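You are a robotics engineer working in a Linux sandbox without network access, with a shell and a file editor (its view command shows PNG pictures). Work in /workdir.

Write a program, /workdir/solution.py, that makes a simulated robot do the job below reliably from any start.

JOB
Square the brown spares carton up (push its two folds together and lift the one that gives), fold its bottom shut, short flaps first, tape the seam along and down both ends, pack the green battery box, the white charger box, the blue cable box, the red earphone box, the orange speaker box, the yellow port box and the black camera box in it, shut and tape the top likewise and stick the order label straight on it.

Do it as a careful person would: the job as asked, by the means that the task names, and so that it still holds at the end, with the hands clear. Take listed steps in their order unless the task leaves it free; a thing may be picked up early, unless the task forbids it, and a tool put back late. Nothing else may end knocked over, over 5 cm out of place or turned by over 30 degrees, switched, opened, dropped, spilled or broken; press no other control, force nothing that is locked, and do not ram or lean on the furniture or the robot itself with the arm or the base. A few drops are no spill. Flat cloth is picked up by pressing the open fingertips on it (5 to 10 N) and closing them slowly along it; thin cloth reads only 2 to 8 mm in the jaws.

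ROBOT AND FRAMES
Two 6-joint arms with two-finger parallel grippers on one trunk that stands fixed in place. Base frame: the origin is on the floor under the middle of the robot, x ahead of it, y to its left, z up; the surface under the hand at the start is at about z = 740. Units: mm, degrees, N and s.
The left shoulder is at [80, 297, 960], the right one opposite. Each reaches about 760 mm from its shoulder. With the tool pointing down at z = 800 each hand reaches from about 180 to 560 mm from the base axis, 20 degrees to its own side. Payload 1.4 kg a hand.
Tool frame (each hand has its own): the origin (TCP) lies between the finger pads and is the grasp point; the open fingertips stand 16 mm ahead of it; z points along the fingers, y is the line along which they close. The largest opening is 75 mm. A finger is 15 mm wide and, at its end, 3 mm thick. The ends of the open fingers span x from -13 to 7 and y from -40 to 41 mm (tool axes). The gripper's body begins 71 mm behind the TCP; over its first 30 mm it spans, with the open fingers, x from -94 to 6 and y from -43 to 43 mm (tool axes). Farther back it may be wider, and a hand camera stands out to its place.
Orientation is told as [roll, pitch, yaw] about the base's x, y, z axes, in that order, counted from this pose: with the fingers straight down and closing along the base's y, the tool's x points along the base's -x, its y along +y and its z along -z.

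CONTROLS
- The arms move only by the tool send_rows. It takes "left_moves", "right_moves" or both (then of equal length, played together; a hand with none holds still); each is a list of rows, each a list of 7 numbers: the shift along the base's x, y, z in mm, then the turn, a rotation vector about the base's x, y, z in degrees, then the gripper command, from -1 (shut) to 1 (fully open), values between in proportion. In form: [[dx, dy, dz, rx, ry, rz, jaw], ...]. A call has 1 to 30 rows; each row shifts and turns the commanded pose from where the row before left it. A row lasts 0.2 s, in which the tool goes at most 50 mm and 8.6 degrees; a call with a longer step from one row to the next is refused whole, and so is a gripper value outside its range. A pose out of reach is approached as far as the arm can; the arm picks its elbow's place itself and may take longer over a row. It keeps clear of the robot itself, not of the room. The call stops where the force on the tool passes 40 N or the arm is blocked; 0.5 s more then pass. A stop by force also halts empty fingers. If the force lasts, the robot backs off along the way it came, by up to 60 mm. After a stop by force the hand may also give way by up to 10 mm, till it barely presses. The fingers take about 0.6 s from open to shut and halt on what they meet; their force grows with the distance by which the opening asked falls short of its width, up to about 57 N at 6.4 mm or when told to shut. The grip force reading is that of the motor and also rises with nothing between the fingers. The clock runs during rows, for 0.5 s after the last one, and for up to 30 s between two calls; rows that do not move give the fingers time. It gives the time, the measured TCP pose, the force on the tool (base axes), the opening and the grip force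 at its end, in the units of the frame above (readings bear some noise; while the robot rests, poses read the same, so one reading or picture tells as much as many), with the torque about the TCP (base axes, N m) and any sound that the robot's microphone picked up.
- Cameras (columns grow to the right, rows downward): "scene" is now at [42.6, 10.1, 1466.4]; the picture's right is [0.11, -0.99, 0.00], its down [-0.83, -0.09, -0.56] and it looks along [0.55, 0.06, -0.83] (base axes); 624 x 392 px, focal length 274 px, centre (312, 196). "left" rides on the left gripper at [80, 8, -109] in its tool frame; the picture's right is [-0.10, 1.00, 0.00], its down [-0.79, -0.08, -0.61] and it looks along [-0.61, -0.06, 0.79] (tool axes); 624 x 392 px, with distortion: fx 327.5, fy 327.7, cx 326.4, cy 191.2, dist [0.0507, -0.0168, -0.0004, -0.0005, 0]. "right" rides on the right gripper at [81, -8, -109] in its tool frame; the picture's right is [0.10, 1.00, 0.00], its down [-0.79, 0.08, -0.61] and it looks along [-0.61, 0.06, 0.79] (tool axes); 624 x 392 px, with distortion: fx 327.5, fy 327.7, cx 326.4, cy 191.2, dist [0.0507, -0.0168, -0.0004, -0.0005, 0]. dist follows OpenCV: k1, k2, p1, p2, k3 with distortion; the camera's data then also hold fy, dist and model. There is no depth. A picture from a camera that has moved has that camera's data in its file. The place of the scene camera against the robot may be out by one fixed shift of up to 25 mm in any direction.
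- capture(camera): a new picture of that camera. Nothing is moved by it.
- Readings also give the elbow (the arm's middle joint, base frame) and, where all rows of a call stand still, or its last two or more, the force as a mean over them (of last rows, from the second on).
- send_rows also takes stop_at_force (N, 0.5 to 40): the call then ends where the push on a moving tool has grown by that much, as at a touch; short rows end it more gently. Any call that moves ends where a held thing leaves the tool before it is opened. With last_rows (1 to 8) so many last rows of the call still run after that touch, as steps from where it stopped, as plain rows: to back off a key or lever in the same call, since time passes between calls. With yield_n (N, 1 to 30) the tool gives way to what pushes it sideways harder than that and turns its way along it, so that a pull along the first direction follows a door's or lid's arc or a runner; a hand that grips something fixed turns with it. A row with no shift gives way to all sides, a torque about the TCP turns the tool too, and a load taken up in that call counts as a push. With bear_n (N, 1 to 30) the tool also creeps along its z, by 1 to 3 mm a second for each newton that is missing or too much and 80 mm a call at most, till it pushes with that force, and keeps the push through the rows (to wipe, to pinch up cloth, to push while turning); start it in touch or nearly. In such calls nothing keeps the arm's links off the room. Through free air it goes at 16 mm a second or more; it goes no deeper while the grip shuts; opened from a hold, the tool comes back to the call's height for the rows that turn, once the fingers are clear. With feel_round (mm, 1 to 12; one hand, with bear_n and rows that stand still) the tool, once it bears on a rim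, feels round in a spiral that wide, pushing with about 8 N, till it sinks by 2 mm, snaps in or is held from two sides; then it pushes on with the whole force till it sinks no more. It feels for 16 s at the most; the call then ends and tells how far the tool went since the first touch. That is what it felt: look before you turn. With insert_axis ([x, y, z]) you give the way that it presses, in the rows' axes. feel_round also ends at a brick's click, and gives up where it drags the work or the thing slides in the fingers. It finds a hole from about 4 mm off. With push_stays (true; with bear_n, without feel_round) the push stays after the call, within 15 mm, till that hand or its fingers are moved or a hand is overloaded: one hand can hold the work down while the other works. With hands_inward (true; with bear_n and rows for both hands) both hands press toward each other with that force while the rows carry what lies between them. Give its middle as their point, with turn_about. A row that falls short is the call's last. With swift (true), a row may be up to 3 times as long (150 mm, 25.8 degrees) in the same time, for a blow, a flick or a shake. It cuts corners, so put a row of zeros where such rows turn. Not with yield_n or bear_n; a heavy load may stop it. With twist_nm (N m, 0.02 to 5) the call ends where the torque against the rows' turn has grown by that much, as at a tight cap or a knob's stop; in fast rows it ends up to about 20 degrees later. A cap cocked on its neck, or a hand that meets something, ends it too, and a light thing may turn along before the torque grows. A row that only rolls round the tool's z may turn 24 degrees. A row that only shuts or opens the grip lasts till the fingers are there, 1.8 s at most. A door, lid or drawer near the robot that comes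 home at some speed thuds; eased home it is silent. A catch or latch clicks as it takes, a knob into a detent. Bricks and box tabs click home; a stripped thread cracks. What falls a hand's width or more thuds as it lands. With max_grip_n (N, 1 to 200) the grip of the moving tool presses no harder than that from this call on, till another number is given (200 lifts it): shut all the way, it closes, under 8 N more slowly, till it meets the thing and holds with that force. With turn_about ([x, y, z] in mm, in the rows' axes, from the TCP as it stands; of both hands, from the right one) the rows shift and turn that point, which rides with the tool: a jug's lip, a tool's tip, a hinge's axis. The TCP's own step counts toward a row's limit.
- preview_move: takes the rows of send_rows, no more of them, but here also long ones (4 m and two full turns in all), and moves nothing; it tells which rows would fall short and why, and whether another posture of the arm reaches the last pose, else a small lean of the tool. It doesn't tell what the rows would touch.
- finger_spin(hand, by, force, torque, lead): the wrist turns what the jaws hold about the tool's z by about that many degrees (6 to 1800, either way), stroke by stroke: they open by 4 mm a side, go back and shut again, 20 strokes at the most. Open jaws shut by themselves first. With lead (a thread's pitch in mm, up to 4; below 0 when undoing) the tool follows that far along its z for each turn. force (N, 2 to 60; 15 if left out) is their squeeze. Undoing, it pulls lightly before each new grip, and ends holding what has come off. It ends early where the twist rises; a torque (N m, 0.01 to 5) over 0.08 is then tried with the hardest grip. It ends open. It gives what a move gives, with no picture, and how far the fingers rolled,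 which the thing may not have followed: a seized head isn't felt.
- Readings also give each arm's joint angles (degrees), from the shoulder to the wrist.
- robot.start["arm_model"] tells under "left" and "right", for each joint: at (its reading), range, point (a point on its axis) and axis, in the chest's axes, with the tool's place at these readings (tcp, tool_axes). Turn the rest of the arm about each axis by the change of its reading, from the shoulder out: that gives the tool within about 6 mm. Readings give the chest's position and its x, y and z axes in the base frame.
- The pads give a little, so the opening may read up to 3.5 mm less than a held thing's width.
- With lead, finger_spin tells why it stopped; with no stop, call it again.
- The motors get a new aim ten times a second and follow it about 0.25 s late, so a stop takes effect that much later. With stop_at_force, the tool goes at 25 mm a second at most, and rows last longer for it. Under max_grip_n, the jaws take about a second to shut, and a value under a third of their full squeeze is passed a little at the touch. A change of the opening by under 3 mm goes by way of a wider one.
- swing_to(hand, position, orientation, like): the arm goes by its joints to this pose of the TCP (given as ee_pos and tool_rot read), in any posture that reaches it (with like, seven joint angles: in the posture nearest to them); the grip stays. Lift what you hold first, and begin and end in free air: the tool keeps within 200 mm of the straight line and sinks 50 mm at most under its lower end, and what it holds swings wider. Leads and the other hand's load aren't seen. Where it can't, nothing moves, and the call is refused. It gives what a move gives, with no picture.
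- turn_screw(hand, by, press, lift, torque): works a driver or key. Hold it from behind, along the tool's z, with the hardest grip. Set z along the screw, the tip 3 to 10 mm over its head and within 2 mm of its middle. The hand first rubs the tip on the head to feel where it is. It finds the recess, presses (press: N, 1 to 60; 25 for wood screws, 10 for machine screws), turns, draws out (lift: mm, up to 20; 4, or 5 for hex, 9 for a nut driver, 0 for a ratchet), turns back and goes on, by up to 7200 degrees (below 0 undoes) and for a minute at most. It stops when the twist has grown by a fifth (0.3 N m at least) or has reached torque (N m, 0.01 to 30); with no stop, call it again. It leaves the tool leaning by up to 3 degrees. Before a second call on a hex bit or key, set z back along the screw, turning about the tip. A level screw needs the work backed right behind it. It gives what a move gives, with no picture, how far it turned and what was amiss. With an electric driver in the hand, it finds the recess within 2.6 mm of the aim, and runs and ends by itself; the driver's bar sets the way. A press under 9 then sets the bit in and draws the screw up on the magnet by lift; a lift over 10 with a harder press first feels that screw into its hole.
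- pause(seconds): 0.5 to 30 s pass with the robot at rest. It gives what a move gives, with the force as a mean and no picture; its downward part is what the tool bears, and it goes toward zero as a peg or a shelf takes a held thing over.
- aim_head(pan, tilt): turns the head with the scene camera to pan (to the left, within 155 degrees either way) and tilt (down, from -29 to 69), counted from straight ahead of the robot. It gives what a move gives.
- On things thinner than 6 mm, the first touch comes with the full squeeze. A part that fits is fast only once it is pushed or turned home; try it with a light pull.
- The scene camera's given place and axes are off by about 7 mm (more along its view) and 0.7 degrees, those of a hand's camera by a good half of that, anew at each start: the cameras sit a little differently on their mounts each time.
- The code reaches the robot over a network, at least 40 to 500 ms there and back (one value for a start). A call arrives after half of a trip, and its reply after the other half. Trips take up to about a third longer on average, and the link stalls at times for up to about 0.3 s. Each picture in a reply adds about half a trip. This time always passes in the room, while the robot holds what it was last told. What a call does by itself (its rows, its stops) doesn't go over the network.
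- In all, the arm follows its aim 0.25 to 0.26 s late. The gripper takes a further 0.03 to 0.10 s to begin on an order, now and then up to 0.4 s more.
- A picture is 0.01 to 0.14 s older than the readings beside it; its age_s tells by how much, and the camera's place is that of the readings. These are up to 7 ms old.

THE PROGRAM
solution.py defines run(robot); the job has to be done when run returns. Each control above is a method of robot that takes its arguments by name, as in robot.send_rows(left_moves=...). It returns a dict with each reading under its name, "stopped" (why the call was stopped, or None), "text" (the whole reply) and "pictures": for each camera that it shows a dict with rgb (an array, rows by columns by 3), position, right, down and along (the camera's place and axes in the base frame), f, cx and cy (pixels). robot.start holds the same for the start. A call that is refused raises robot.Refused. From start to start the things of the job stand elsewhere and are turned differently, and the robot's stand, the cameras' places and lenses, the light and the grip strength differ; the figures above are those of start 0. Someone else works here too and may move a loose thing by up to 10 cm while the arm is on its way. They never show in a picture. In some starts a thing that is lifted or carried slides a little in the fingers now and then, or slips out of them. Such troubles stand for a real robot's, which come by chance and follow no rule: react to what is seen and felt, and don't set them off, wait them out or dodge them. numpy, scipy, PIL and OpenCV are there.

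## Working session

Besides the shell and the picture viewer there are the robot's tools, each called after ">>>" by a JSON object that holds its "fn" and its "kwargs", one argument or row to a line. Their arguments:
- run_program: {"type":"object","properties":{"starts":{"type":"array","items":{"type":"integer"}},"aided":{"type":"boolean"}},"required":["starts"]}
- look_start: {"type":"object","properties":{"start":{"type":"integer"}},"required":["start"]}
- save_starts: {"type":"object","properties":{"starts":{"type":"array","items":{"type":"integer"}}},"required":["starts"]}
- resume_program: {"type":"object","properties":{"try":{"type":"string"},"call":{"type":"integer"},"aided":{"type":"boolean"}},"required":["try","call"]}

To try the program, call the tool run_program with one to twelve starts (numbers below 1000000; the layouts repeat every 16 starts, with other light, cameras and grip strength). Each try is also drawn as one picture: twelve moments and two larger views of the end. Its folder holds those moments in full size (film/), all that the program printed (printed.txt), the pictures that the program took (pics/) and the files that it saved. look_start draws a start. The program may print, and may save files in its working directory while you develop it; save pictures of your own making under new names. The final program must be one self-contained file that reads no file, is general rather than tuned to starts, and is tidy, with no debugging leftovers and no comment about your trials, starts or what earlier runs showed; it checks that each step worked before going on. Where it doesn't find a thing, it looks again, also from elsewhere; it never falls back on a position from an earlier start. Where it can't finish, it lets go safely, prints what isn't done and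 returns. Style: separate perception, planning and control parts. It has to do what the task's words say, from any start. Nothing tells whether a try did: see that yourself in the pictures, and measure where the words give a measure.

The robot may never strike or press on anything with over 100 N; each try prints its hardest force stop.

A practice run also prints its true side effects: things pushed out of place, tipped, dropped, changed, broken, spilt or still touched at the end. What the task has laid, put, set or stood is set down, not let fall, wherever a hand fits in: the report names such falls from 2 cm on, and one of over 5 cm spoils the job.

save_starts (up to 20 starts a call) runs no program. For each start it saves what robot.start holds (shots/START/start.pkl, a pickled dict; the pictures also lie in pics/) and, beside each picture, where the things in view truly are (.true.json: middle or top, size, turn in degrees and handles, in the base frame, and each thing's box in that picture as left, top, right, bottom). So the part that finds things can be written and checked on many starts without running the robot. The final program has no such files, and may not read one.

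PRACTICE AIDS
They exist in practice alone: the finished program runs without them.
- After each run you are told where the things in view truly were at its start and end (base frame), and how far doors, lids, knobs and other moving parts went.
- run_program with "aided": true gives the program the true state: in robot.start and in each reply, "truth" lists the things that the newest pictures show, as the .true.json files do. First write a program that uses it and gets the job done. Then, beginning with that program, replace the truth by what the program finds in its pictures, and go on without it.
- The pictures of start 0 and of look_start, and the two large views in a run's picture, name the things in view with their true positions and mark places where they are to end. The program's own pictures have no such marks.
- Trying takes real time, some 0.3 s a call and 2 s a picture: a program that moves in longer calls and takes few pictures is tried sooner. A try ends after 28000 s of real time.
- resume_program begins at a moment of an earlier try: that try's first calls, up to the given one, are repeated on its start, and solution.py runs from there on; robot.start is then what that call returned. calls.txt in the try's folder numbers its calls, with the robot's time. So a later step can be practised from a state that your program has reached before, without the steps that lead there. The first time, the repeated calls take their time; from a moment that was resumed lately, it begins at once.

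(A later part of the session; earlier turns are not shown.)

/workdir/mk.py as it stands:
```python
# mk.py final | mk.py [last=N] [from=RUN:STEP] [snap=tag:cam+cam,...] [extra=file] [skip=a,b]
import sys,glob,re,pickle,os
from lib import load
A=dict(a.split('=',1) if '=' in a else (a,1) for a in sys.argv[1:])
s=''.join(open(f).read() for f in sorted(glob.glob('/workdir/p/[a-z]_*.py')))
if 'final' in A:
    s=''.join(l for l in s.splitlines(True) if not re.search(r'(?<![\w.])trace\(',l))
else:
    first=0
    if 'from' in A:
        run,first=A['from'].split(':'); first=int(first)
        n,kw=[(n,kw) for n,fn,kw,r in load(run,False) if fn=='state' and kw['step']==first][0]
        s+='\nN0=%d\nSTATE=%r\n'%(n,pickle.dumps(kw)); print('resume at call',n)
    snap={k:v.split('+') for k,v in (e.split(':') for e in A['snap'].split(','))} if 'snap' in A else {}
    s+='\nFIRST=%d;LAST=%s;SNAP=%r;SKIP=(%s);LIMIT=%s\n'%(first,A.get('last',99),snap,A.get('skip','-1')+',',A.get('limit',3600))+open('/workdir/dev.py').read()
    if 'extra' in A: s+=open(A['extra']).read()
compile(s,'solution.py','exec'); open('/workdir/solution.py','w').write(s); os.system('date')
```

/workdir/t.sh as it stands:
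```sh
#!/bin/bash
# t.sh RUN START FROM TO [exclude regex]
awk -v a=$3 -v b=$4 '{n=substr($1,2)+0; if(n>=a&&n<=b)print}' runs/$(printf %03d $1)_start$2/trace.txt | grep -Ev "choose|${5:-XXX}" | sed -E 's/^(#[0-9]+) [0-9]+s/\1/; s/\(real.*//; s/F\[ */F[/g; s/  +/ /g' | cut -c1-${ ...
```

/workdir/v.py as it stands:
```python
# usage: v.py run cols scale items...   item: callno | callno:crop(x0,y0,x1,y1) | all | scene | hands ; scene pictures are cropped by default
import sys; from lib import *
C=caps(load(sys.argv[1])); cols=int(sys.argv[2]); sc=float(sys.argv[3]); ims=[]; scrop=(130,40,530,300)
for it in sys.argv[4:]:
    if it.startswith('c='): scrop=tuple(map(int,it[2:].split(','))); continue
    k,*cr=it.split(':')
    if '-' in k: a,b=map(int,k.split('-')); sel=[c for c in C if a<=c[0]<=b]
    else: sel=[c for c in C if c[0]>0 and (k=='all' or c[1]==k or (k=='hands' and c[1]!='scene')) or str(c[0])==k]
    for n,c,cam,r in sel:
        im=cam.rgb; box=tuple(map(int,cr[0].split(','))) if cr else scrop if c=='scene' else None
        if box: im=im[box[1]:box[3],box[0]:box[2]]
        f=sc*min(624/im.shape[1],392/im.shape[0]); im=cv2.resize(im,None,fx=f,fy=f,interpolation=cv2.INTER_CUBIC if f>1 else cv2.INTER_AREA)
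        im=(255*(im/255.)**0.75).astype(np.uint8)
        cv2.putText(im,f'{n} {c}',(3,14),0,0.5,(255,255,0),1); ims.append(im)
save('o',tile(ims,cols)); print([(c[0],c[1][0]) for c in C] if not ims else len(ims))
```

```bash
cd /workdir && ./t.sh 46 10 378 900 'long [0-8]|carton 1' | sed 's/ l\[.*//' | head -150
```

```text
#379 put R(miss[2,-4,3] F[-0.1 0.9 -1.7] w21.6)
#386 carton 3 0.89 0.63 [427,23,792] h-23 Z[0,0,1] a88 f[90,90,90,90] TRUE e[-2,1,0] r[0,0,0] a88 bt90 ft90 lt90 rt90
#388 taped (1.00 1.00 1.00)
#388 == 21 stick the label on 
#390 label 0.68 0.50 [666,-288,815]/-41(e1,0,0/0)
#390 label [25,-42,0] 30 12
#393 round label R(miss[2,0,5] F[-2.3 0.4 0.7] w25.9)
#395 snap [430,22,792] h-23 Z[0,0,57] a88 bt90 ft90 lt90
#417 carton 3 0.66 0.60 [427,21,792] h-24 Z[0,0,1] a88 f[90,90,90,90] TRUE e[-3,0,0] r[0,0,0] a88 bt90 ft90 lt90 rt90
#417 label 0.87 1.00 [428,-31,844]/-25(e-1,0,0/0)
#417 == 22 put the tape gun back 
#420 gun 2 0.74 0.74 [382,-357,769]/93(e-6,6,0/2)
#422 took R(miss[-1,-10,8] F[0.8 0.8 -4.3] w21.7) 24
#426 put R(miss[-2,-8,10] F[0.3 1.3 -5. ] w21.7)
#430 gun 1 0.84 0.95 [452,-304,769]/7(e0,6,0/1)
#430 end real 171 cpu 1
```

```bash
cd /workdir && python3 v.py 46 3 0.7 390 394 395:330,70,530,210 415:230,90,420,240 416:150,0,500,260 417:150,0,500,260; python3 mk.py final; cp solution.py final_v1.py
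```

```text
6
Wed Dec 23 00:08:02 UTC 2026
```

View /workdir/pics/o.png

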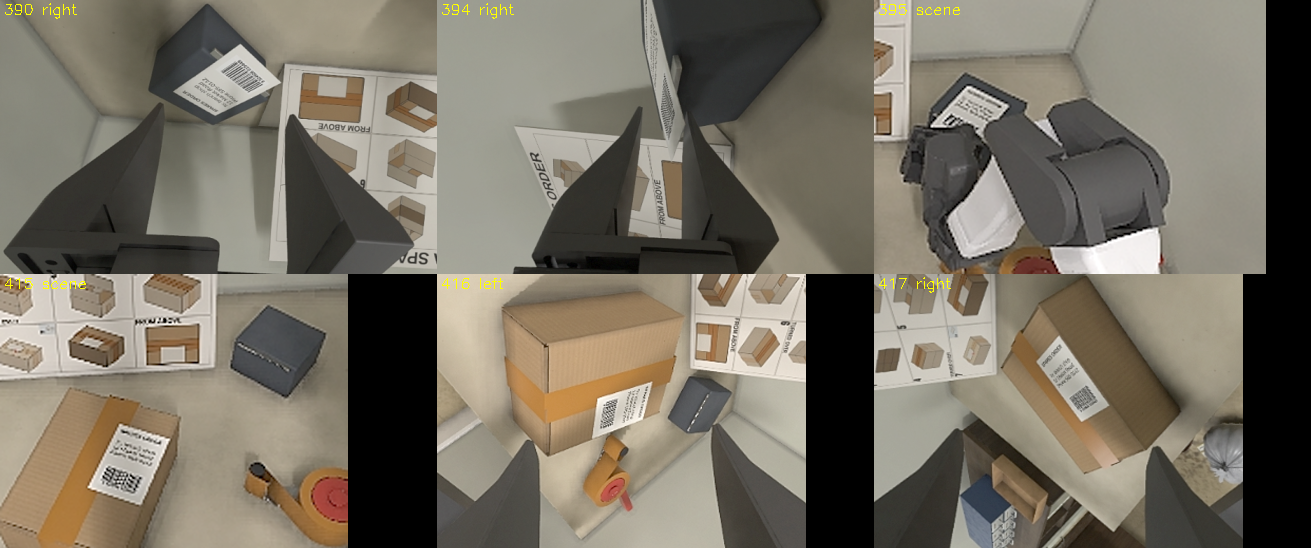

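```bash
cd /workdir && python3 mk.py limit=5000
```

```text
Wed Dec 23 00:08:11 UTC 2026
```

>>> {"fn": "run_program", "kwargs": {
  "starts": [24,25,27,28,29,30,32,33],
  "aided": true
}}

```text
start 24: the program ran to its end; ended at 769 s after 347 calls; force stops 0; side effects: none; picture: runs/047_start24/film.png
truly, at the start (base frame, mm): brown spares carton middle [387.0, 98.0, 742.0], turned -89.0 degrees; green battery box middle [584.0, 106.0, 749.0], turned -150.0 degrees; brown spares carton inside top [342.0, 97.0, 828.0], turned -89.0 degrees; white charger box middle [265.0, 300.0, 757.0], turned -74.0 degrees; blue cable box middle [436.0, 268.0, 752.0], turned -98.0 degrees; red earphone box middle [364.0, 380.0, 754.0], turned -163.0 degrees; orange speaker box middle [585.0, 222.0, 753.0], turned 178.0 degrees; yellow port box middle [310.0, -267.0, 750.0], turned -60.0 degrees; black camera box middle [575.0, 364.0, 751.0], turned 25.0 degrees; order label middle [651.0, -319.0, 815.0], turned -134.0 degrees; brown spares carton back bottom flap middle [295.0, -73.0, 752.0], turned to 0.0 degrees (shut 90.0, open 0.0); brown spares carton back wall middle [389.0, -72.0, 752.0], turned to 178.0 degrees (shut 90.0, open 0.0); brown spares carton front bottom flap middle [293.0, 96.0, 742.0], turned to 0.0 degrees (shut 90.0, open 0.0); brown spares carton left bottom flap middle [296.0, 132.0, 749.0], turned to 0.0 degrees (shut 90.0, open 0.0); brown spares carton left wall middle [386.0, 133.0, 749.0], turned to 2.0 degrees (shut 90.0, open 0.0); brown spares carton back top flap middle [482.0, -71.0, 752.0], turned to 0.0 degrees (shut 90.0, open 0.0)
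truly, at the end (base frame, mm): brown spares carton middle [450.0, -20.0, 792.0], turned -92.0 degrees; green battery box middle [389.0, -92.0, 756.0], turned 178.0 degrees; brown spares carton inside top [363.0, -17.0, 748.0], turned -92.0 degrees; white charger box middle [255.0, 247.0, 757.0], turned -73.0 degrees; red earphone box middle [400.0, -18.0, 758.0], turned 180.0 degrees; orange speaker box middle [585.0, 222.0, 753.0], turned 178.0 degrees; yellow port box middle [334.0, 46.0, 757.0], turned -1.0 degrees; black camera box middle [575.0, 364.0, 751.0], turned 25.0 degrees; order label middle [651.0, -319.0, 815.0], turned -134.0 degrees; brown spares carton right top flap middle [359.0, -141.0, 882.0], turned to 1.3 degrees (shut 90.0, open 0.0); brown spares carton left top flap middle [367.0, 100.0, 882.0], turned to 1.4 degrees (shut 90.0, open 0.0); brown spares carton back top flap middle [276.0, -21.0, 886.0], turned to 0.0 degrees (shut 90.0, open 0.0); brown spares carton right wall middle [359.0, -142.0, 792.0], turned to 87.9 degrees (shut 90.0, open 0.0); red tape gun middle [387.0, -366.0, 769.0], turned 92.0 degrees; brown spares carton left wall middle [367.0, 101.0, 792.0], turned to 87.9 degrees (shut 90.0, open 0.0); brown spares carton front top flap middle [449.0, -20.0, 886.0], turned to 1.1 degrees (shut 90.0, open 0.0)
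truly, parts that move: brown spares carton back bottom flap turns from 90 (shut) to 0 (open) degrees: 0 at the start, -0.6 to 90.3 on the way, 90.1 at the end; brown spares carton back wall turns from 90 (shut) to 0 (open) degrees: 178 at the start, 45 to 178 on the way, 92.1 at the end; brown spares carton front bottom flap turns from 90 (shut) to 0 (open) degrees: 0 at the start, -0.7 to 90.3 on the way, 90 at the end; brown spares carton left bottom flap turns from 90 (shut) to 0 (open) degrees: 0 at the start, 0 to 150 on the way, 89.8 at the end; brown spares carton left wall turns from 90 (shut) to 0 (open) degrees: 2 at the start, 2 to 135 on the way, 87.9 at the end; brown spares carton back top flap turns from 90 (shut) to 0 (open) degrees: 0 at the start, -2.1 to 0.5 on the way, 0 at the end; brown spares carton left top flap turns from 90 (shut) to 0 (open) degrees: 0 at the start, 0 to 1.5 on the way, 1.4 at the end; brown spares carton front top flap turns from 90 (shut) to 0 (open) degrees: 0 at the start, 0 to 3.1 on the way, 1.1 at the end
#159 354s failed the tape has torn
#311 702s !! left hand out of reach, approached as far as the arm can: row 5 (row 5: the arm would meet the robot's body; short by 13.0 mm and 0.0 degrees)
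#311 702s failed the left hand fell short of its way
#326 728s !! left hand out of reach, approached as far as the arm can: row 5 (row 5: the arm would meet the robot's body; short by 9.0 mm and 0.0 degrees)
#326 728s failed the left hand fell short of its way
#341 754s !! left hand out of reach, approached as far as the arm can: row 6 (row 6: the arm would meet the robot's body; short by 12.0 mm and 0.0 degrees)
#341 754s failed the left hand fell short of its way
Stopped, as the left hand fell short of its way. Not done: pack the white box; pack the black box; pack the orange box; fold the short flaps of the top; turn the top's seam to the gun; lay the tape gun ready; shut and tape the top; stick the label on; put the tape gun back.
#347 768s end real 618 cpu 11

start 25: the program ran to its end; ended at 1015 s after 445 calls; force stops 0; side effects: none; picture: runs/047_start25/film.png
truly, at the start (base frame, mm): brown spares carton middle [514.0, -56.0, 742.0], turned -88.0 degrees; green battery box middle [501.0, 157.0, 749.0], turned -89.0 degrees; brown spares carton inside top [470.0, -58.0, 828.0], turned -88.0 degrees; white charger box middle [382.0, 141.0, 757.0], turned -61.0 degrees; blue cable box middle [596.0, 129.0, 752.0], turned 21.0 degrees; red earphone box middle [398.0, 241.0, 754.0], turned -26.0 degrees; orange speaker box middle [646.0, 226.0, 753.0], turned -30.0 degrees; yellow port box middle [400.0, -434.0, 750.0], turned -97.0 degrees; black camera box middle [512.0, 246.0, 751.0], turned -87.0 degrees; brown spares carton front bottom flap middle [421.0, -60.0, 742.0], turned to 0.0 degrees (shut 90.0, open 0.0); brown spares carton back bottom flap middle [428.0, -230.0, 752.0], turned to 0.0 degrees (shut 90.0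, open 0.0); brown spares carton left bottom flap middle [423.0, -25.0, 749.0], turned to 0.0 degrees (shut 90.0, open 0.0); open hand-over box middle [610.0, 450.0, 782.0], turned 0.0 degrees; brown spares carton left wall middle [513.0, -21.0, 749.0], turned to 2.0 degrees (shut 90.0, open 0.0); brown spares carton back wall middle [522.0, -226.0, 752.0], turned to 178.0 degrees (shut 90.0, open 0.0); brown spares carton left top flap middle [603.0, -17.0, 749.0], turned to 0.0 degrees (shut 90.0, open 0.0)
truly, at the end (base frame, mm): brown spares carton middle [476.0, 54.0, 792.0], turned -29.0 degrees; order label middle [430.0, -73.0, 845.0], turned -120.0 degrees; brown spares carton back top flap middle [415.0, -61.0, 843.0], turned to 90.2 degrees (shut 90.0, open 0.0); brown spares carton back wall middle [394.0, -99.0, 792.0], turned to 91.4 degrees (shut 90.0, open 0.0); brown spares carton left top flap middle [367.0, 17.0, 839.0], turned to 90.0 degrees (shut 90.0, open 0.0); brown spares carton left wall middle [329.0, 37.0, 792.0], turned to 88.6 degrees (shut 90.0, open 0.0); brown spares carton front top flap middle [455.0, 17.0, 843.0], turned to 90.2 degrees (shut 90.0, open 0.0); brown spares carton right top flap middle [503.0, -62.0, 839.0], turned to 90.0 degrees (shut 90.0, open 0.0); red tape gun middle [499.0, -459.0, 769.0], turned 6.0 degrees
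truly, parts that move: brown spares carton front bottom flap turns from 90 (shut) to 0 (open) degrees: 0 at the start, -0.6 to 90.3 on the way, 90 at the end; brown spares carton back bottom flap turns from 90 (shut) to 0 (open) degrees: 0 at the start, 0 to 90.3 on the way, 90 at the end; brown spares carton left bottom flap turns from 90 (shut) to 0 (open) degrees: 0 at the start, 0 to 145.9 on the way, 89.7 at the end; brown spares carton left wall turns from 90 (shut) to 0 (open) degrees: 2 at the start, 2 to 135 on the way, 88.6 at the end; brown spares carton back wall turns from 90 (shut) to 0 (open) degrees: 178 at the start, 45 to 178 on the way, 91.4 at the end; brown spares carton left top flap turns from 90 (shut) to 0 (open) degrees: 0 at the start, 0 to 144.5 on the way, 90 at the end; brown spares carton front top flap turns from 90 (shut) to 0 (open) degrees: 0 at the start, 0 to 90.3 on the way, 90.2 at the end; brown spares carton back top flap turns from 90 (shut) to 0 (open) degrees: -0 at the start, -0.9 to 90.3 on the way, 90.2 at the end
The order is packed, taped and labelled.
#445 1015s end real 819 cpu 13

start 27: the program ran to its end; ended at 216 s after 90 calls; force stops 0; side effects: pk carton left bottom is still touched; picture: runs/047_start27/film.png
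truly, at the start (base frame, mm): brown spares carton middle [443.0, 59.0, 742.0], turned -92.0 degrees; green battery box middle [350.0, 286.0, 749.0], turned 46.0 degrees; brown spares carton inside top [399.0, 61.0, 828.0], turned -92.0 degrees; white charger box middle [427.0, 401.0, 757.0], turned -130.0 degrees; blue cable box middle [513.0, 240.0, 752.0], turned 85.0 degrees; red earphone box middle [248.0, 265.0, 754.0], turned -9.0 degrees; orange speaker box middle [539.0, 401.0, 753.0], turned 68.0 degrees; yellow port box middle [291.0, -266.0, 750.0], turned -83.0 degrees; black camera box middle [322.0, 396.0, 751.0], turned -93.0 degrees; brown spares carton back bottom flap middle [343.0, -107.0, 752.0], turned to 0.0 degrees (shut 90.0, open 0.0); brown spares carton front bottom flap middle [349.0, 62.0, 742.0], turned to 0.0 degrees (shut 90.0, open 0.0); brown spares carton back wall middle [437.0, -111.0, 752.0], turned to 178.0 degrees (shut 90.0, open 0.0); brown spares carton left bottom flap middle [355.0, 97.0, 749.0], turned to 0.0 degrees (shut 90.0, open 0.0); brown spares carton left wall middle [444.0, 94.0, 749.0], turned to 2.0 degrees (shut 90.0, open 0.0); brown spares carton back top flap middle [531.0, -114.0, 752.0], turned to 0.0 degrees (shut 90.0, open 0.0); open hand-over box middle [510.0, 600.0, 782.0], turned 0.0 degrees
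truly, at the end (base frame, mm): brown spares carton middle [345.0, -254.0, 786.0], turned -31.0 degrees; green battery box middle [350.0, 286.0, 749.0], turned 46.0 degrees; white charger box middle [427.0, 401.0, 757.0], turned -130.0 degrees; blue cable box middle [489.0, 329.0, 752.0], turned 59.0 degrees; red earphone box middle [248.0, 265.0, 754.0], turned -9.0 degrees; orange speaker box middle [539.0, 401.0, 753.0], turned 68.0 degrees; black camera box middle [322.0, 396.0, 751.0], turned -93.0 degrees; order label middle [659.0, -309.0, 815.0], turned -127.0 degrees; brown spares carton back bottom flap middle [269.0, -295.0, 963.0], turned to -0.1 degrees (shut 90.0, open 0.0); brown spares carton back wall middle [320.0, -217.0, 954.0], turned to 92.5 degrees (shut 90.0, open 0.0); brown spares carton right bottom flap middle [390.0, -375.0, 914.0], turned to -10.1 degrees (shut 90.0, open 0.0); brown spares carton back top flap middle [371.0, -139.0, 944.0], turned to 0.2 degrees (shut 90.0, open 0.0); brown spares carton right wall middle [433.0, -296.0, 903.0], turned to 87.5 degrees (shut 90.0, open 0.0); brown spares carton left bottom flap middle [185.0, -249.0, 846.0], turned to 1.3 degrees (shut 90.0, open 0.0); brown spares carton right top flap middle [482.0, -222.0, 894.0], turned to 0.1 degrees (shut 90.0, open 0.0); brown spares carton left wall middle [233.0, -174.0, 836.0], turned to 87.5 degrees (shut 90.0, open 0.0)
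truly, parts that move: brown spares carton back bottom flap turns from 90 (shut) to 0 (open) degrees: 0 at the start, -0.1 to 0.1 on the way, -0.1 at the end; brown spares carton front bottom flap turns from 90 (shut) to 0 (open) degrees: 0 at the start, 0 to 1.4 on the way, 1.2 at the end; brown spares carton back wall turns from 90 (shut) to 0 (open) degrees: 178 at the start, 45 to 178 on the way, 92.5 at the end; brown spares carton left bottom flap turns from 90 (shut) to 0 (open) degrees: 0 at the start, 0 to 2.4 on the way, 1.3 at the end; brown spares carton left wall turns from 90 (shut) to 0 (open) degrees: 2 at the start, 2 to 135 on the way, 87.5 at the end; brown spares carton back top flap turns from 90 (shut) to 0 (open) degrees: 0 at the start, 0 to 0.2 on the way, 0.2 at the end; brown spares carton left top flap turns from 90 (shut) to 0 (open) degrees: 0 at the start, 0 to 0 on the way, -0 at the end; brown spares carton front top flap turns from 90 (shut) to 0 (open) degrees: 0 at the start, 0 to 0.1 on the way, 0.1 at the end
#83 203s failed the carton is not to be seen as it should be
Stopped, as the carton is not to be seen as it should be. Not done: square the carton up; stand the carton bottom up; fold the short flaps of the bottom; turn the bottom's seam to the gun; lay the tape gun ready; shut and tape the bottom; stand the carton upright; pack the green box; pack the blue box; pack the yellow box; pack the red box; pack the white box; pack the black box; pack the orange box; fold the short flaps of the top; turn the top's seam to the gun; lay the tape gun ready; shut and tape the top; stick the label on; put the tape gun back.
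#90 214s end real 166 cpu 7

start 28: the program ran to its end; ended at 915 s after 431 calls; force stops 0; side effects: none; picture: runs/047_start28/film.png
truly, at the start (base frame, mm): brown spares carton middle [411.0, -13.0, 742.0], turned -88.0 degrees; green battery box middle [467.0, 193.0, 749.0], turned -117.0 degrees; brown spares carton inside top [367.0, -15.0, 828.0], turned -88.0 degrees; white charger box middle [581.0, 145.0, 757.0], turned 12.0 degrees; blue cable box middle [591.0, 327.0, 752.0], turned -174.0 degrees; red earphone box middle [292.0, 251.0, 754.0], turned -63.0 degrees; orange speaker box middle [272.0, 159.0, 753.0], turned -174.0 degrees; yellow port box middle [288.0, -342.0, 750.0], turned -72.0 degrees; black camera box middle [381.0, 210.0, 751.0], turned -159.0 degrees; order label middle [641.0, -430.0, 815.0], turned -135.0 degrees; brown spares carton front bottom flap middle [318.0, -16.0, 742.0], turned to 0.0 degrees (shut 90.0, open 0.0); brown spares carton left bottom flap middle [320.0, 19.0, 749.0], turned to 0.0 degrees (shut 90.0, open 0.0); brown spares carton back bottom flap middle [324.0, -186.0, 752.0], turned to 0.0 degrees (shut 90.0, open 0.0); brown spares carton left wall middle [410.0, 22.0, 749.0], turned to 2.0 degrees (shut 90.0, open 0.0); brown spares carton back wall middle [418.0, -183.0, 752.0], turned to 178.0 degrees (shut 90.0, open 0.0); brown spares carton left top flap middle [500.0, 26.0, 749.0], turned to 0.0 degrees (shut 90.0, open 0.0)
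truly, at the end (base frame, mm): brown spares carton middle [457.0, 50.0, 792.0], turned -28.0 degrees; order label middle [417.0, -78.0, 845.0], turned -118.0 degrees; brown spares carton back top flap middle [400.0, -67.0, 843.0], turned to 90.2 degrees (shut 90.0, open 0.0); brown spares carton back wall middle [379.0, -105.0, 792.0], turned to 91.3 degrees (shut 90.0, open 0.0); brown spares carton left top flap middle [349.0, 10.0, 839.0], turned to 90.0 degrees (shut 90.0, open 0.0); red tape gun middle [410.0, -416.0, 769.0], turned 7.0 degrees; brown spares carton left wall middle [311.0, 30.0, 792.0], turned to 88.7 degrees (shut 90.0, open 0.0); brown spares carton front top flap middle [437.0, 12.0, 843.0], turned to 90.2 degrees (shut 90.0, open 0.0); brown spares carton right top flap middle [487.0, -65.0, 839.0], turned to 90.0 degrees (shut 90.0, open 0.0); brown spares carton back bottom flap middle [400.0, -67.0, 742.0], turned to 90.0 degrees (shut 90.0, open 0.0)
truly, parts that move: brown spares carton front bottom flap turns from 90 (shut) to 0 (open) degrees: 0 at the start, -0.8 to 90.3 on the way, 90 at the end; brown spares carton left bottom flap turns from 90 (shut) to 0 (open) degrees: 0 at the start, 0 to 147.3 on the way, 89.8 at the end; brown spares carton back bottom flap turns from 90 (shut) to 0 (open) degrees: 0 at the start, 0 to 90.3 on the way, 90 at the end; brown spares carton left wall turns from 90 (shut) to 0 (open) degrees: 2 at the start, 2 to 135 on the way, 88.7 at the end; brown spares carton back wall turns from 90 (shut) to 0 (open) degrees: 178 at the start, 45 to 178 on the way, 91.3 at the end; brown spares carton left top flap turns from 90 (shut) to 0 (open) degrees: 0 at the start, 0 to 145.8 on the way, 90 at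 the end; brown spares carton back top flap turns from 90 (shut) to 0 (open) degrees: 0 at the start, -1.7 to 90.3 on the way, 90.2 at the end; brown spares carton front top flap turns from 90 (shut) to 0 (open) degrees: 0 at the start, 0 to 90.3 on the way, 90.2 at the end
The order is packed, taped and labelled.
#431 915s end real 784 cpu 14

start 29: the program ran to its end; ended at 259 s after 136 calls; force stops 0; side effects: pk gun was pushed out of place; picture: runs/047_start29/film.png
truly, at the start (base frame, mm): brown spares carton middle [485.0, -22.0, 742.0], turned -97.0 degrees; green battery box middle [647.0, 178.0, 749.0], turned -165.0 degrees; brown spares carton inside top [441.0, -17.0, 828.0], turned -97.0 degrees; white charger box middle [418.0, 159.0, 757.0], turned -19.0 degrees; blue cable box middle [641.0, -160.0, 752.0], turned 147.0 degrees; red earphone box middle [543.0, 206.0, 754.0], turned 25.0 degrees; orange speaker box middle [556.0, 314.0, 753.0], turned 155.0 degrees; yellow port box middle [393.0, -358.0, 750.0], turned -76.0 degrees; black camera box middle [362.0, 262.0, 751.0], turned -11.0 degrees; order label middle [749.0, -395.0, 815.0], turned -138.0 degrees; brown spares carton back bottom flap middle [372.0, -180.0, 752.0], turned to 0.0 degrees (shut 90.0, open 0.0); brown spares carton back wall middle [465.0, -191.0, 752.0], turned to 178.0 degrees (shut 90.0, open 0.0); brown spares carton front bottom flap middle [392.0, -11.0, 742.0], turned to 0.0 degrees (shut 90.0, open 0.0); brown spares carton left bottom flap middle [400.0, 23.0, 749.0], turned to 0.0 degrees (shut 90.0, open 0.0); brown spares carton left wall middle [489.0, 13.0, 749.0], turned to 2.0 degrees (shut 90.0, open 0.0); brown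 spares carton back top flap middle [558.0, -202.0, 752.0], turned to 0.0 degrees (shut 90.0, open 0.0)
truly, at the end (base frame, mm): brown spares carton middle [435.0, -64.0, 742.0], turned -82.0 degrees; green battery box middle [647.0, 178.0, 749.0], turned -165.0 degrees; brown spares carton inside top [391.0, -70.0, 829.0], turned -82.0 degrees; white charger box middle [456.0, 316.0, 757.0], turned -88.0 degrees; blue cable box middle [641.0, -161.0, 752.0], turned 148.0 degrees; red earphone box middle [543.0, 206.0, 754.0], turned 25.0 degrees; orange speaker box middle [556.0, 314.0, 753.0], turned 155.0 degrees; yellow port box middle [338.0, -543.0, 750.0], turned -97.0 degrees; black camera box middle [362.0, 262.0, 751.0], turned -11.0 degrees; order label middle [749.0, -395.0, 815.0], turned -138.0 degrees; brown spares carton back bottom flap middle [365.0, -245.0, 751.0], turned to 0.5 degrees (shut 90.0, open 0.0); brown spares carton back wall middle [458.0, -232.0, 752.0], turned to 178.0 degrees (shut 90.0, open 0.0); brown spares carton front bottom flap middle [342.0, -76.0, 742.0], turned to 0.3 degrees (shut 90.0, open 0.0); brown spares carton left bottom flap middle [341.0, -41.0, 749.0], turned to -0.0 degrees (shut 90.0, open 0.0); brown spares carton back top flap middle [551.0, -219.0, 751.0], turned to 0.2 degrees (shut 90.0, open 0.0)
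truly, parts that move: brown spares carton back bottom flap turns from 90 (shut) to 0 (open) degrees: 0 at the start, 0 to 0.9 on the way, 0.5 at the end; brown spares carton back wall turns from 90 (shut) to 0 (open) degrees: 178 at the start, 173.8 to 178 on the way, 178 at the end; brown spares carton front bottom flap turns from 90 (shut) to 0 (open) degrees: 0 at the start, 0 to 0.5 on the way, 0.3 at the end; brown spares carton left bottom flap turns from 90 (shut) to 0 (open) degrees: 0 at the start, 0 to 0.2 on the way, -0 at the end; brown spares carton left wall turns from 90 (shut) to 0 (open) degrees: 2 at the start, 2 to 6.2 on the way, 2 at the end; brown spares carton back top flap turns from 90 (shut) to 0 (open) degrees: 0 at the start, 0 to 0.2 on the way, 0.2 at the end; brown spares carton left top flap turns from 90 (shut) to 0 (open) degrees: 0 at the start, 0 to 0.1 on the way, 0 at the end; brown spares carton front top flap turns from 90 (shut) to 0 (open) degrees: 0 at the start, 0 to 0.3 on the way, 0.3 at the end
#51 104s !! stopped in row 5 (left hand): the held thing left the tool; the commanded pose is now the measured one
#51 104s failed stopped in row 5 (left hand): the held thing left the tool; the commanded pose is now the measured one
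#84 159s failed the fingers have slipped off the carton's folds
#106 202s !! stopped in row 11 (left hand): the arm was blocked (hand on something outside); the commanded pose is now the measured one
#106 202s failed stopped in row 11 (left hand): the arm was blocked (hand on something outside); the commanded pose is now the measured one
#130 245s !! stopped in row 11 (left hand): the arm was blocked (hand on something outside); the commanded pose is now the measured one
#130 245s failed stopped in row 11 (left hand): the arm was blocked (hand on something outside); the commanded pose is now the measured one
Stopped, as stopped in row 11 (left hand): the arm was blocked (hand on something outside); the commanded pose is now the measured one. Not done: square the carton up; stand the carton bottom up; fold the short flaps of the bottom; turn the bottom's seam to the gun; lay the tape gun ready; shut and tape the bottom; stand the carton upright; pack the green box; pack the blue box; pack the yellow box; pack the red box; pack the white box; pack the black box; pack the orange box; fold the short flaps of the top; turn the top's seam to the gun; lay the tape gun ready; shut and tape the top; stick the label on; put the tape gun back.
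#136 259s end real 188 cpu 6

start 30: the program ran to its end; ended at 697 s after 323 calls; force stops 2, the hardest at 40 N; side effects: none; picture: runs/047_start30/film.png
truly, at the start (base frame, mm): brown spares carton middle [384.0, 27.0, 742.0], turned -89.0 degrees; green battery box middle [382.0, 243.0, 749.0], turned -172.0 degrees; brown spares carton inside top [339.0, 26.0, 828.0], turned -89.0 degrees; white charger box middle [529.0, 246.0, 757.0], turned -84.0 degrees; blue cable box middle [591.0, 34.0, 752.0], turned 92.0 degrees; red earphone box middle [274.0, 233.0, 754.0], turned -178.0 degrees; orange speaker box middle [591.0, 138.0, 753.0], turned 133.0 degrees; yellow port box middle [309.0, -320.0, 750.0], turned -91.0 degrees; black camera box middle [527.0, 343.0, 751.0], turned 163.0 degrees; brown spares carton left bottom flap middle [293.0, 60.0, 749.0], turned to 0.0 degrees (shut 90.0, open 0.0); brown spares carton left wall middle [383.0, 62.0, 749.0], turned to 2.0 degrees (shut 90.0, open 0.0); brown spares carton back bottom flap middle [294.0, -145.0, 752.0], turned to 0.0 degrees (shut 90.0, open 0.0); brown spares carton front bottom flap middle [290.0, 25.0, 742.0], turned to 0.0 degrees (shut 90.0, open 0.0); brown spares carton left top flap middle [473.0, 64.0, 749.0], turned to 0.0 degrees (shut 90.0, open 0.0); brown spares carton back wall middle [387.0, -143.0, 752.0], turned to 178.0 degrees (shut 90.0, open 0.0); brown spares carton front top flap middle [478.0, 29.0, 742.0], turned to 0.0 degrees (shut 90.0, open 0.0)
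truly, at the end (base frame, mm): brown spares carton middle [457.0, -18.0, 792.0], turned -92.0 degrees; green battery box middle [395.0, -97.0, 756.0], turned 179.0 degrees; brown spares carton inside top [370.0, -15.0, 748.0], turned -92.0 degrees; white charger box middle [529.0, 246.0, 757.0], turned -84.0 degrees; blue cable box middle [334.0, -91.0, 759.0], turned -2.0 degrees; red earphone box middle [274.0, 233.0, 754.0], turned -178.0 degrees; orange speaker box middle [591.0, 138.0, 753.0], turned 133.0 degrees; yellow port box middle [305.0, -509.0, 750.0], turned 174.0 degrees; black camera box middle [527.0, 343.0, 751.0], turned 163.0 degrees; order label middle [663.0, -357.0, 815.0], turned -122.0 degrees; brown spares carton right top flap middle [366.0, -139.0, 882.0], turned to 1.5 degrees (shut 90.0, open 0.0); brown spares carton left top flap middle [374.0, 103.0, 882.0], turned to 0.2 degrees (shut 90.0, open 0.0); brown spares carton back top flap middle [283.0, -19.0, 886.0], turned to -0.0 degrees (shut 90.0, open 0.0); brown spares carton right wall middle [366.0, -140.0, 792.0], turned to 87.8 degrees (shut 90.0, open 0.0); red tape gun middle [387.0, -387.0, 769.0], turned 92.0 degrees; brown spares carton left wall middle [374.0, 103.0, 792.0], turned to 87.8 degrees (shut 90.0, open 0.0)
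truly, parts that move: brown spares carton left bottom flap turns from 90 (shut) to 0 (open) degrees: 0 at the start, 0 to 148 on the way, 89.9 at the end; brown spares carton left wall turns from 90 (shut) to 0 (open) degrees: 2 at the start, 2 to 135 on the way, 87.8 at the end; brown spares carton back bottom flap turns from 90 (shut) to 0 (open) degrees: 0 at the start, 0 to 90.3 on the way, 90.1 at the end; brown spares carton front bottom flap turns from 90 (shut) to 0 (open) degrees: 0 at the start, -0.2 to 90.3 on the way, 90.2 at the end; brown spares carton left top flap turns from 90 (shut) to 0 (open) degrees: 0 at the start, 0 to 0.2 on the way, 0.2 at the end; brown spares carton back wall turns from 90 (shut) to 0 (open) degrees: 178 at the start, 45 to 178 on the way, 92.2 at the end; brown spares carton front top flap turns from 90 (shut) to 0 (open) degrees: 0 at the start, 0 to 2.5 on the way, 1.1 at the end; brown spares carton back top flap turns from 90 (shut) to 0 (open) degrees: 0 at the start, -1.7 to 0.3 on the way, -0 at the end
#46 100s !! stopped in row 2 (right hand): the held thing left the tool; the commanded pose is now the measured one
#46 100s failed stopped in row 2 (right hand): the held thing left the tool; the commanded pose is now the measured one
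#62 127s !! left hand out of reach, approached as far as the arm can: row 12 (row 12: the arm would meet the robot's body; short by 4.0 mm and 2.0 degrees)
#62 127s failed the left hand fell short of its way
#73 142s !! left hand out of reach, approached as far as the arm can: row 12 (row 12: the arm would meet the robot's body; short by 4.0 mm and 2.0 degrees)
#73 142s failed the left hand fell short of its way
#78 152s failed the left hand fell short of its way
#103 195s !! stopped in row 6 (right hand): the force on the tool passed its limit at 40 N (the readings are from after the stop); the commanded pose is now the measured one
#103 195s failed stopped in row 6 (right hand): the force on the tool passed its limit at 40 N (the readings are from after the stop); the commanded pose is now the measured one
#122 232s !! stopped in row 5 (left hand): the force on the tool passed its limit at 40 N (the readings are from after the stop); the commanded pose is now the measured one
#122 232s failed stopped in row 5 (left hand): the force on the tool passed its limit at 40 N (the readings are from after the stop); the commanded pose is now the measured one
#296 655s !! left hand out of reach, approached as far as the arm can: row 12 (row 12: the arm would meet the robot's body; short by 4.0 mm and 2.0 degrees)
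#296 655s failed the left hand fell short of its way
#307 671s !! left hand out of reach, approached as far as the arm can: row 12 (row 12: the arm would meet the robot's body; short by 4.0 mm and 2.0 degrees)
#307 671s failed the left hand fell short of its way
#318 686s !! left hand out of reach, approached as far as the arm can: row 12 (row 12: the arm would meet the robot's body; short by 4.0 mm and 2.0 degrees)
#318 686s failed the left hand fell short of its way
Stopped, as the left hand fell short of its way. Not done: pack the yellow box; pack the red box; pack the white box; pack the black box; pack the orange box; fold the short flaps of the top; turn the top's seam to the gun; lay the tape gun ready; shut and tape the top; stick the label on; put the tape gun back.
#323 696s end real 538 cpu 11

start 32: the program ran to its end; ended at 169 s after 93 calls; force stops 0; side effects: none; picture: runs/047_start32/film.png
truly, at the start (base frame, mm): brown spares carton middle [473.0, 75.0, 742.0], turned -93.0 degrees; green battery box middle [448.0, 280.0, 749.0], turned 18.0 degrees; brown spares carton inside top [428.0, 78.0, 828.0], turned -93.0 degrees; white charger box middle [670.0, 267.0, 757.0], turned -80.0 degrees; blue cable box middle [664.0, 361.0, 752.0], turned 154.0 degrees; red earphone box middle [353.0, 334.0, 754.0], turned -74.0 degrees; orange speaker box middle [561.0, 253.0, 753.0], turned -110.0 degrees; yellow port box middle [396.0, -295.0, 750.0], turned -60.0 degrees; black camera box middle [667.0, 99.0, 751.0], turned -27.0 degrees; order label middle [728.0, -385.0, 815.0], turned -133.0 degrees; brown spares carton left bottom flap middle [385.0, 115.0, 749.0], turned to 0.0 degrees (shut 90.0, open 0.0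); brown spares carton front bottom flap middle [379.0, 80.0, 742.0], turned to 0.0 degrees (shut 90.0, open 0.0); brown spares carton left wall middle [475.0, 111.0, 749.0], turned to 2.0 degrees (shut 90.0, open 0.0); brown spares carton back bottom flap middle [370.0, -89.0, 752.0], turned to 0.0 degrees (shut 90.0, open 0.0); brown spares carton left top flap middle [564.0, 106.0, 749.0], turned to 0.0 degrees (shut 90.0, open 0.0); brown spares carton back wall middle [464.0, -94.0, 752.0], turned to 178.0 degrees (shut 90.0, open 0.0)
truly, at the end (base frame, mm): green battery box middle [448.0, 280.0, 749.0], turned 18.0 degrees; brown spares carton inside top [428.0, 78.0, 828.0], turned -93.0 degrees; white charger box middle [670.0, 267.0, 757.0], turned -80.0 degrees; blue cable box middle [664.0, 361.0, 752.0], turned 154.0 degrees; red earphone box middle [353.0, 334.0, 754.0], turned -74.0 degrees; orange speaker box middle [561.0, 253.0, 753.0], turned -110.0 degrees; yellow port box middle [396.0, -295.0, 750.0], turned -60.0 degrees; black camera box middle [667.0, 99.0, 751.0], turned -27.0 degrees; order label middle [728.0, -385.0, 815.0], turned -133.0 degrees; brown spares carton left bottom flap middle [385.0, 115.0, 749.0], turned to 0.0 degrees (shut 90.0, open 0.0); brown spares carton right bottom flap middle [373.0, -125.0, 745.0], turned to -0.0 degrees (shut 90.0, open 0.0); brown spares carton back bottom flap middle [370.0, -89.0, 752.0], turned to 0.0 degrees (shut 90.0, open 0.0); red tape gun middle [499.0, -358.0, 769.0], turned 5.0 degrees; brown spares carton front bottom flap middle [379.0, 80.0, 742.0], turned to 0.0 degrees (shut 90.0, open 0.0); brown spares carton left wall middle [475.0, 111.0, 749.0], turned to 2.0 degrees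 (shut 90.0, open 0.0); brown spares carton back wall middle [464.0, -94.0, 752.0], turned to 178.0 degrees (shut 90.0, open 0.0)
truly, parts that move: brown spares carton left bottom flap turns from 90 (shut) to 0 (open) degrees: 0 at the start, 0 to 0 on the way, 0 at the end; brown spares carton front bottom flap turns from 90 (shut) to 0 (open) degrees: 0 at the start, 0 to 0 on the way, 0 at the end; brown spares carton left wall turns from 90 (shut) to 0 (open) degrees: 2 at the start, 2 to 2 on the way, 2 at the end; brown spares carton back bottom flap turns from 90 (shut) to 0 (open) degrees: 0 at the start, 0 to 0 on the way, 0 at the end; brown spares carton left top flap turns from 90 (shut) to 0 (open) degrees: 0 at the start, 0 to 0 on the way, 0 at the end; brown spares carton back wall turns from 90 (shut) to 0 (open) degrees: 178 at the start, 178 to 178 on the way, 178 at the end; brown spares carton front top flap turns from 90 (shut) to 0 (open) degrees: 0 at the start, 0 to 0 on the way, 0 at the end; brown spares carton back top flap turns from 90 (shut) to 0 (open) degrees: 0 at the start, 0 to 0 on the way, 0 at the end
#41 84s failed the label is not to be seen
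#65 122s failed a box is not to be seen
#89 159s failed a box is not to be seen
Stopped, as a box is not to be seen. Not done: find the things; clear the place of work; square the carton up; stand the carton bottom up; fold the short flaps of the bottom; turn the bottom's seam to the gun; lay the tape gun ready; shut and tape the bottom; stand the carton upright; pack the green box; pack the blue box; pack the yellow box; pack the red box; pack the white box; pack the black box; pack the orange box; fold the short flaps of the top; turn the top's seam to the gun; lay the tape gun ready; shut and tape the top; stick the label on; put the tape gun back.
#93 169s end real 122 cpu 6

start 33: the program ran to its end; ended at 443 s after 211 calls; force stops 0; side effects: none; picture: runs/047_start33/film.png
truly, at the start (base frame, mm): brown spares carton middle [481.0, -13.0, 742.0], turned -78.0 degrees; green battery box middle [421.0, 178.0, 749.0], turned -148.0 degrees; brown spares carton inside top [437.0, -22.0, 828.0], turned -78.0 degrees; white charger box middle [668.0, 93.0, 757.0], turned -106.0 degrees; blue cable box middle [521.0, 216.0, 752.0], turned -36.0 degrees; red earphone box middle [330.0, 151.0, 754.0], turned 172.0 degrees; orange speaker box middle [680.0, 304.0, 753.0], turned 73.0 degrees; yellow port box middle [378.0, -378.0, 750.0], turned -55.0 degrees; black camera box middle [624.0, 223.0, 751.0], turned -133.0 degrees; order label middle [728.0, -431.0, 815.0], turned -120.0 degrees; brown spares carton front bottom flap middle [389.0, -33.0, 742.0], turned to 0.0 degrees (shut 90.0, open 0.0); brown spares carton back bottom flap middle [425.0, -199.0, 752.0], turned to 0.0 degrees (shut 90.0, open 0.0); brown spares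 carton left bottom flap middle [385.0, 3.0, 749.0], turned to 0.0 degrees (shut 90.0, open 0.0); brown spares carton left wall middle [473.0, 22.0, 749.0], turned to 2.0 degrees (shut 90.0, open 0.0); brown spares carton back wall middle [517.0, -179.0, 752.0], turned to 178.0 degrees (shut 90.0, open 0.0); open hand-over box middle [610.0, 500.0, 782.0], turned 0.0 degrees
truly, at the end (base frame, mm): brown spares carton middle [412.0, -102.0, 876.0], turned -28.0 degrees; green battery box middle [333.0, 208.0, 749.0], turned -108.0 degrees; white charger box middle [668.0, 93.0, 757.0], turned -106.0 degrees; blue cable box middle [521.0, 216.0, 752.0], turned -36.0 degrees; red earphone box middle [437.0, 315.0, 754.0], turned 92.0 degrees; orange speaker box middle [680.0, 304.0, 753.0], turned 73.0 degrees; yellow port box middle [378.0, -378.0, 750.0], turned -55.0 degrees; black camera box middle [624.0, 223.0, 751.0], turned -133.0 degrees; order label middle [728.0, -431.0, 815.0], turned -120.0 degrees; brown spares carton front bottom flap middle [428.0, -72.0, 953.0], turned to 52.8 degrees (shut 90.0, open 0.0); brown spares carton left bottom flap middle [383.0, 12.0, 925.0], turned to 87.9 degrees (shut 90.0, open 0.0); brown spares carton back bottom flap middle [476.0, 21.0, 953.0], turned to 53.3 degrees (shut 90.0, open 0.0); brown spares carton left wall middle [345.0, 32.0, 876.0], turned to 90.4 degrees (shut 90.0, open 0.0); brown spares carton right bottom flap middle [521.0, -63.0, 923.0], turned to 90.8 degrees (shut 90.0, open 0.0); brown spares carton front top flap middle [411.0, -103.0, 783.0], turned to -0.8 degrees (shut 90.0, open 0.0); red tape gun middle [495.0, -337.0, 769.0], turned 57.0 degrees
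truly, parts that move: brown spares carton front bottom flap turns from 90 (shut) to 0 (open) degrees: 0 at the start, -0.4 to 90.3 on the way, 52.8 at the end; brown spares carton back bottom flap turns from 90 (shut) to 0 (open) degrees: 0 at the start, 0 to 90.3 on the way, 53.3 at the end; brown spares carton left bottom flap turns from 90 (shut) to 0 (open) degrees: 0 at the start, 0 to 144.4 on the way, 87.9 at the end; brown spares carton left wall turns from 90 (shut) to 0 (open) degrees: 2 at the start, 2 to 135 on the way, 90.4 at the end; brown spares carton back wall turns from 90 (shut) to 0 (open) degrees: 178 at the start, 45 to 178 on the way, 90.6 at the end; brown spares carton left top flap turns from 90 (shut) to 0 (open) degrees: 0 at the start, 0 to 0 on the way, -0 at the end; brown spares carton front top flap turns from 90 (shut) to 0 (open) degrees: 0 at the start, -1.7 to 1.3 on the way, -0.8 at the end; brown spares carton back top flap turns from 90 (shut) to 0 (open) degrees: 0 at the start, -0.1 to 0 on the way, -0.1 at the end
#81 158s !! stopped in row 11 (right hand): the arm was blocked (hand on something outside); the commanded pose is now the measured one
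#81 158s failed stopped in row 11 (right hand): the arm was blocked (hand on something outside); the commanded pose is now the measured one
#168 358s !! stopped in row 30 (right hand): the arm was blocked; the commanded pose is now the measured one
#168 358s failed stopped in row 30 (right hand): the arm was blocked; the commanded pose is now the measured one
#191 401s failed the long flaps do not go down
#207 429s failed the long flaps do not go down
Stopped, as the long flaps do not go down. Not done: shut and tape the bottom; stand the carton upright; pack the green box; pack the blue box; pack the yellow box; pack the red box; pack the white box; pack the black box; pack the orange box; fold the short flaps of the top; turn the top's seam to the gun; lay the tape gun ready; shut and tape the top; stick the label on; put the tape gun back.
#211 442s end real 338 cpu 8
```

```bash
cd /workdir && ls runs | tail -8
```

```text
047_start24
047_start25
047_start27
047_start28
047_start29
047_start30
047_start32
047_start33
```

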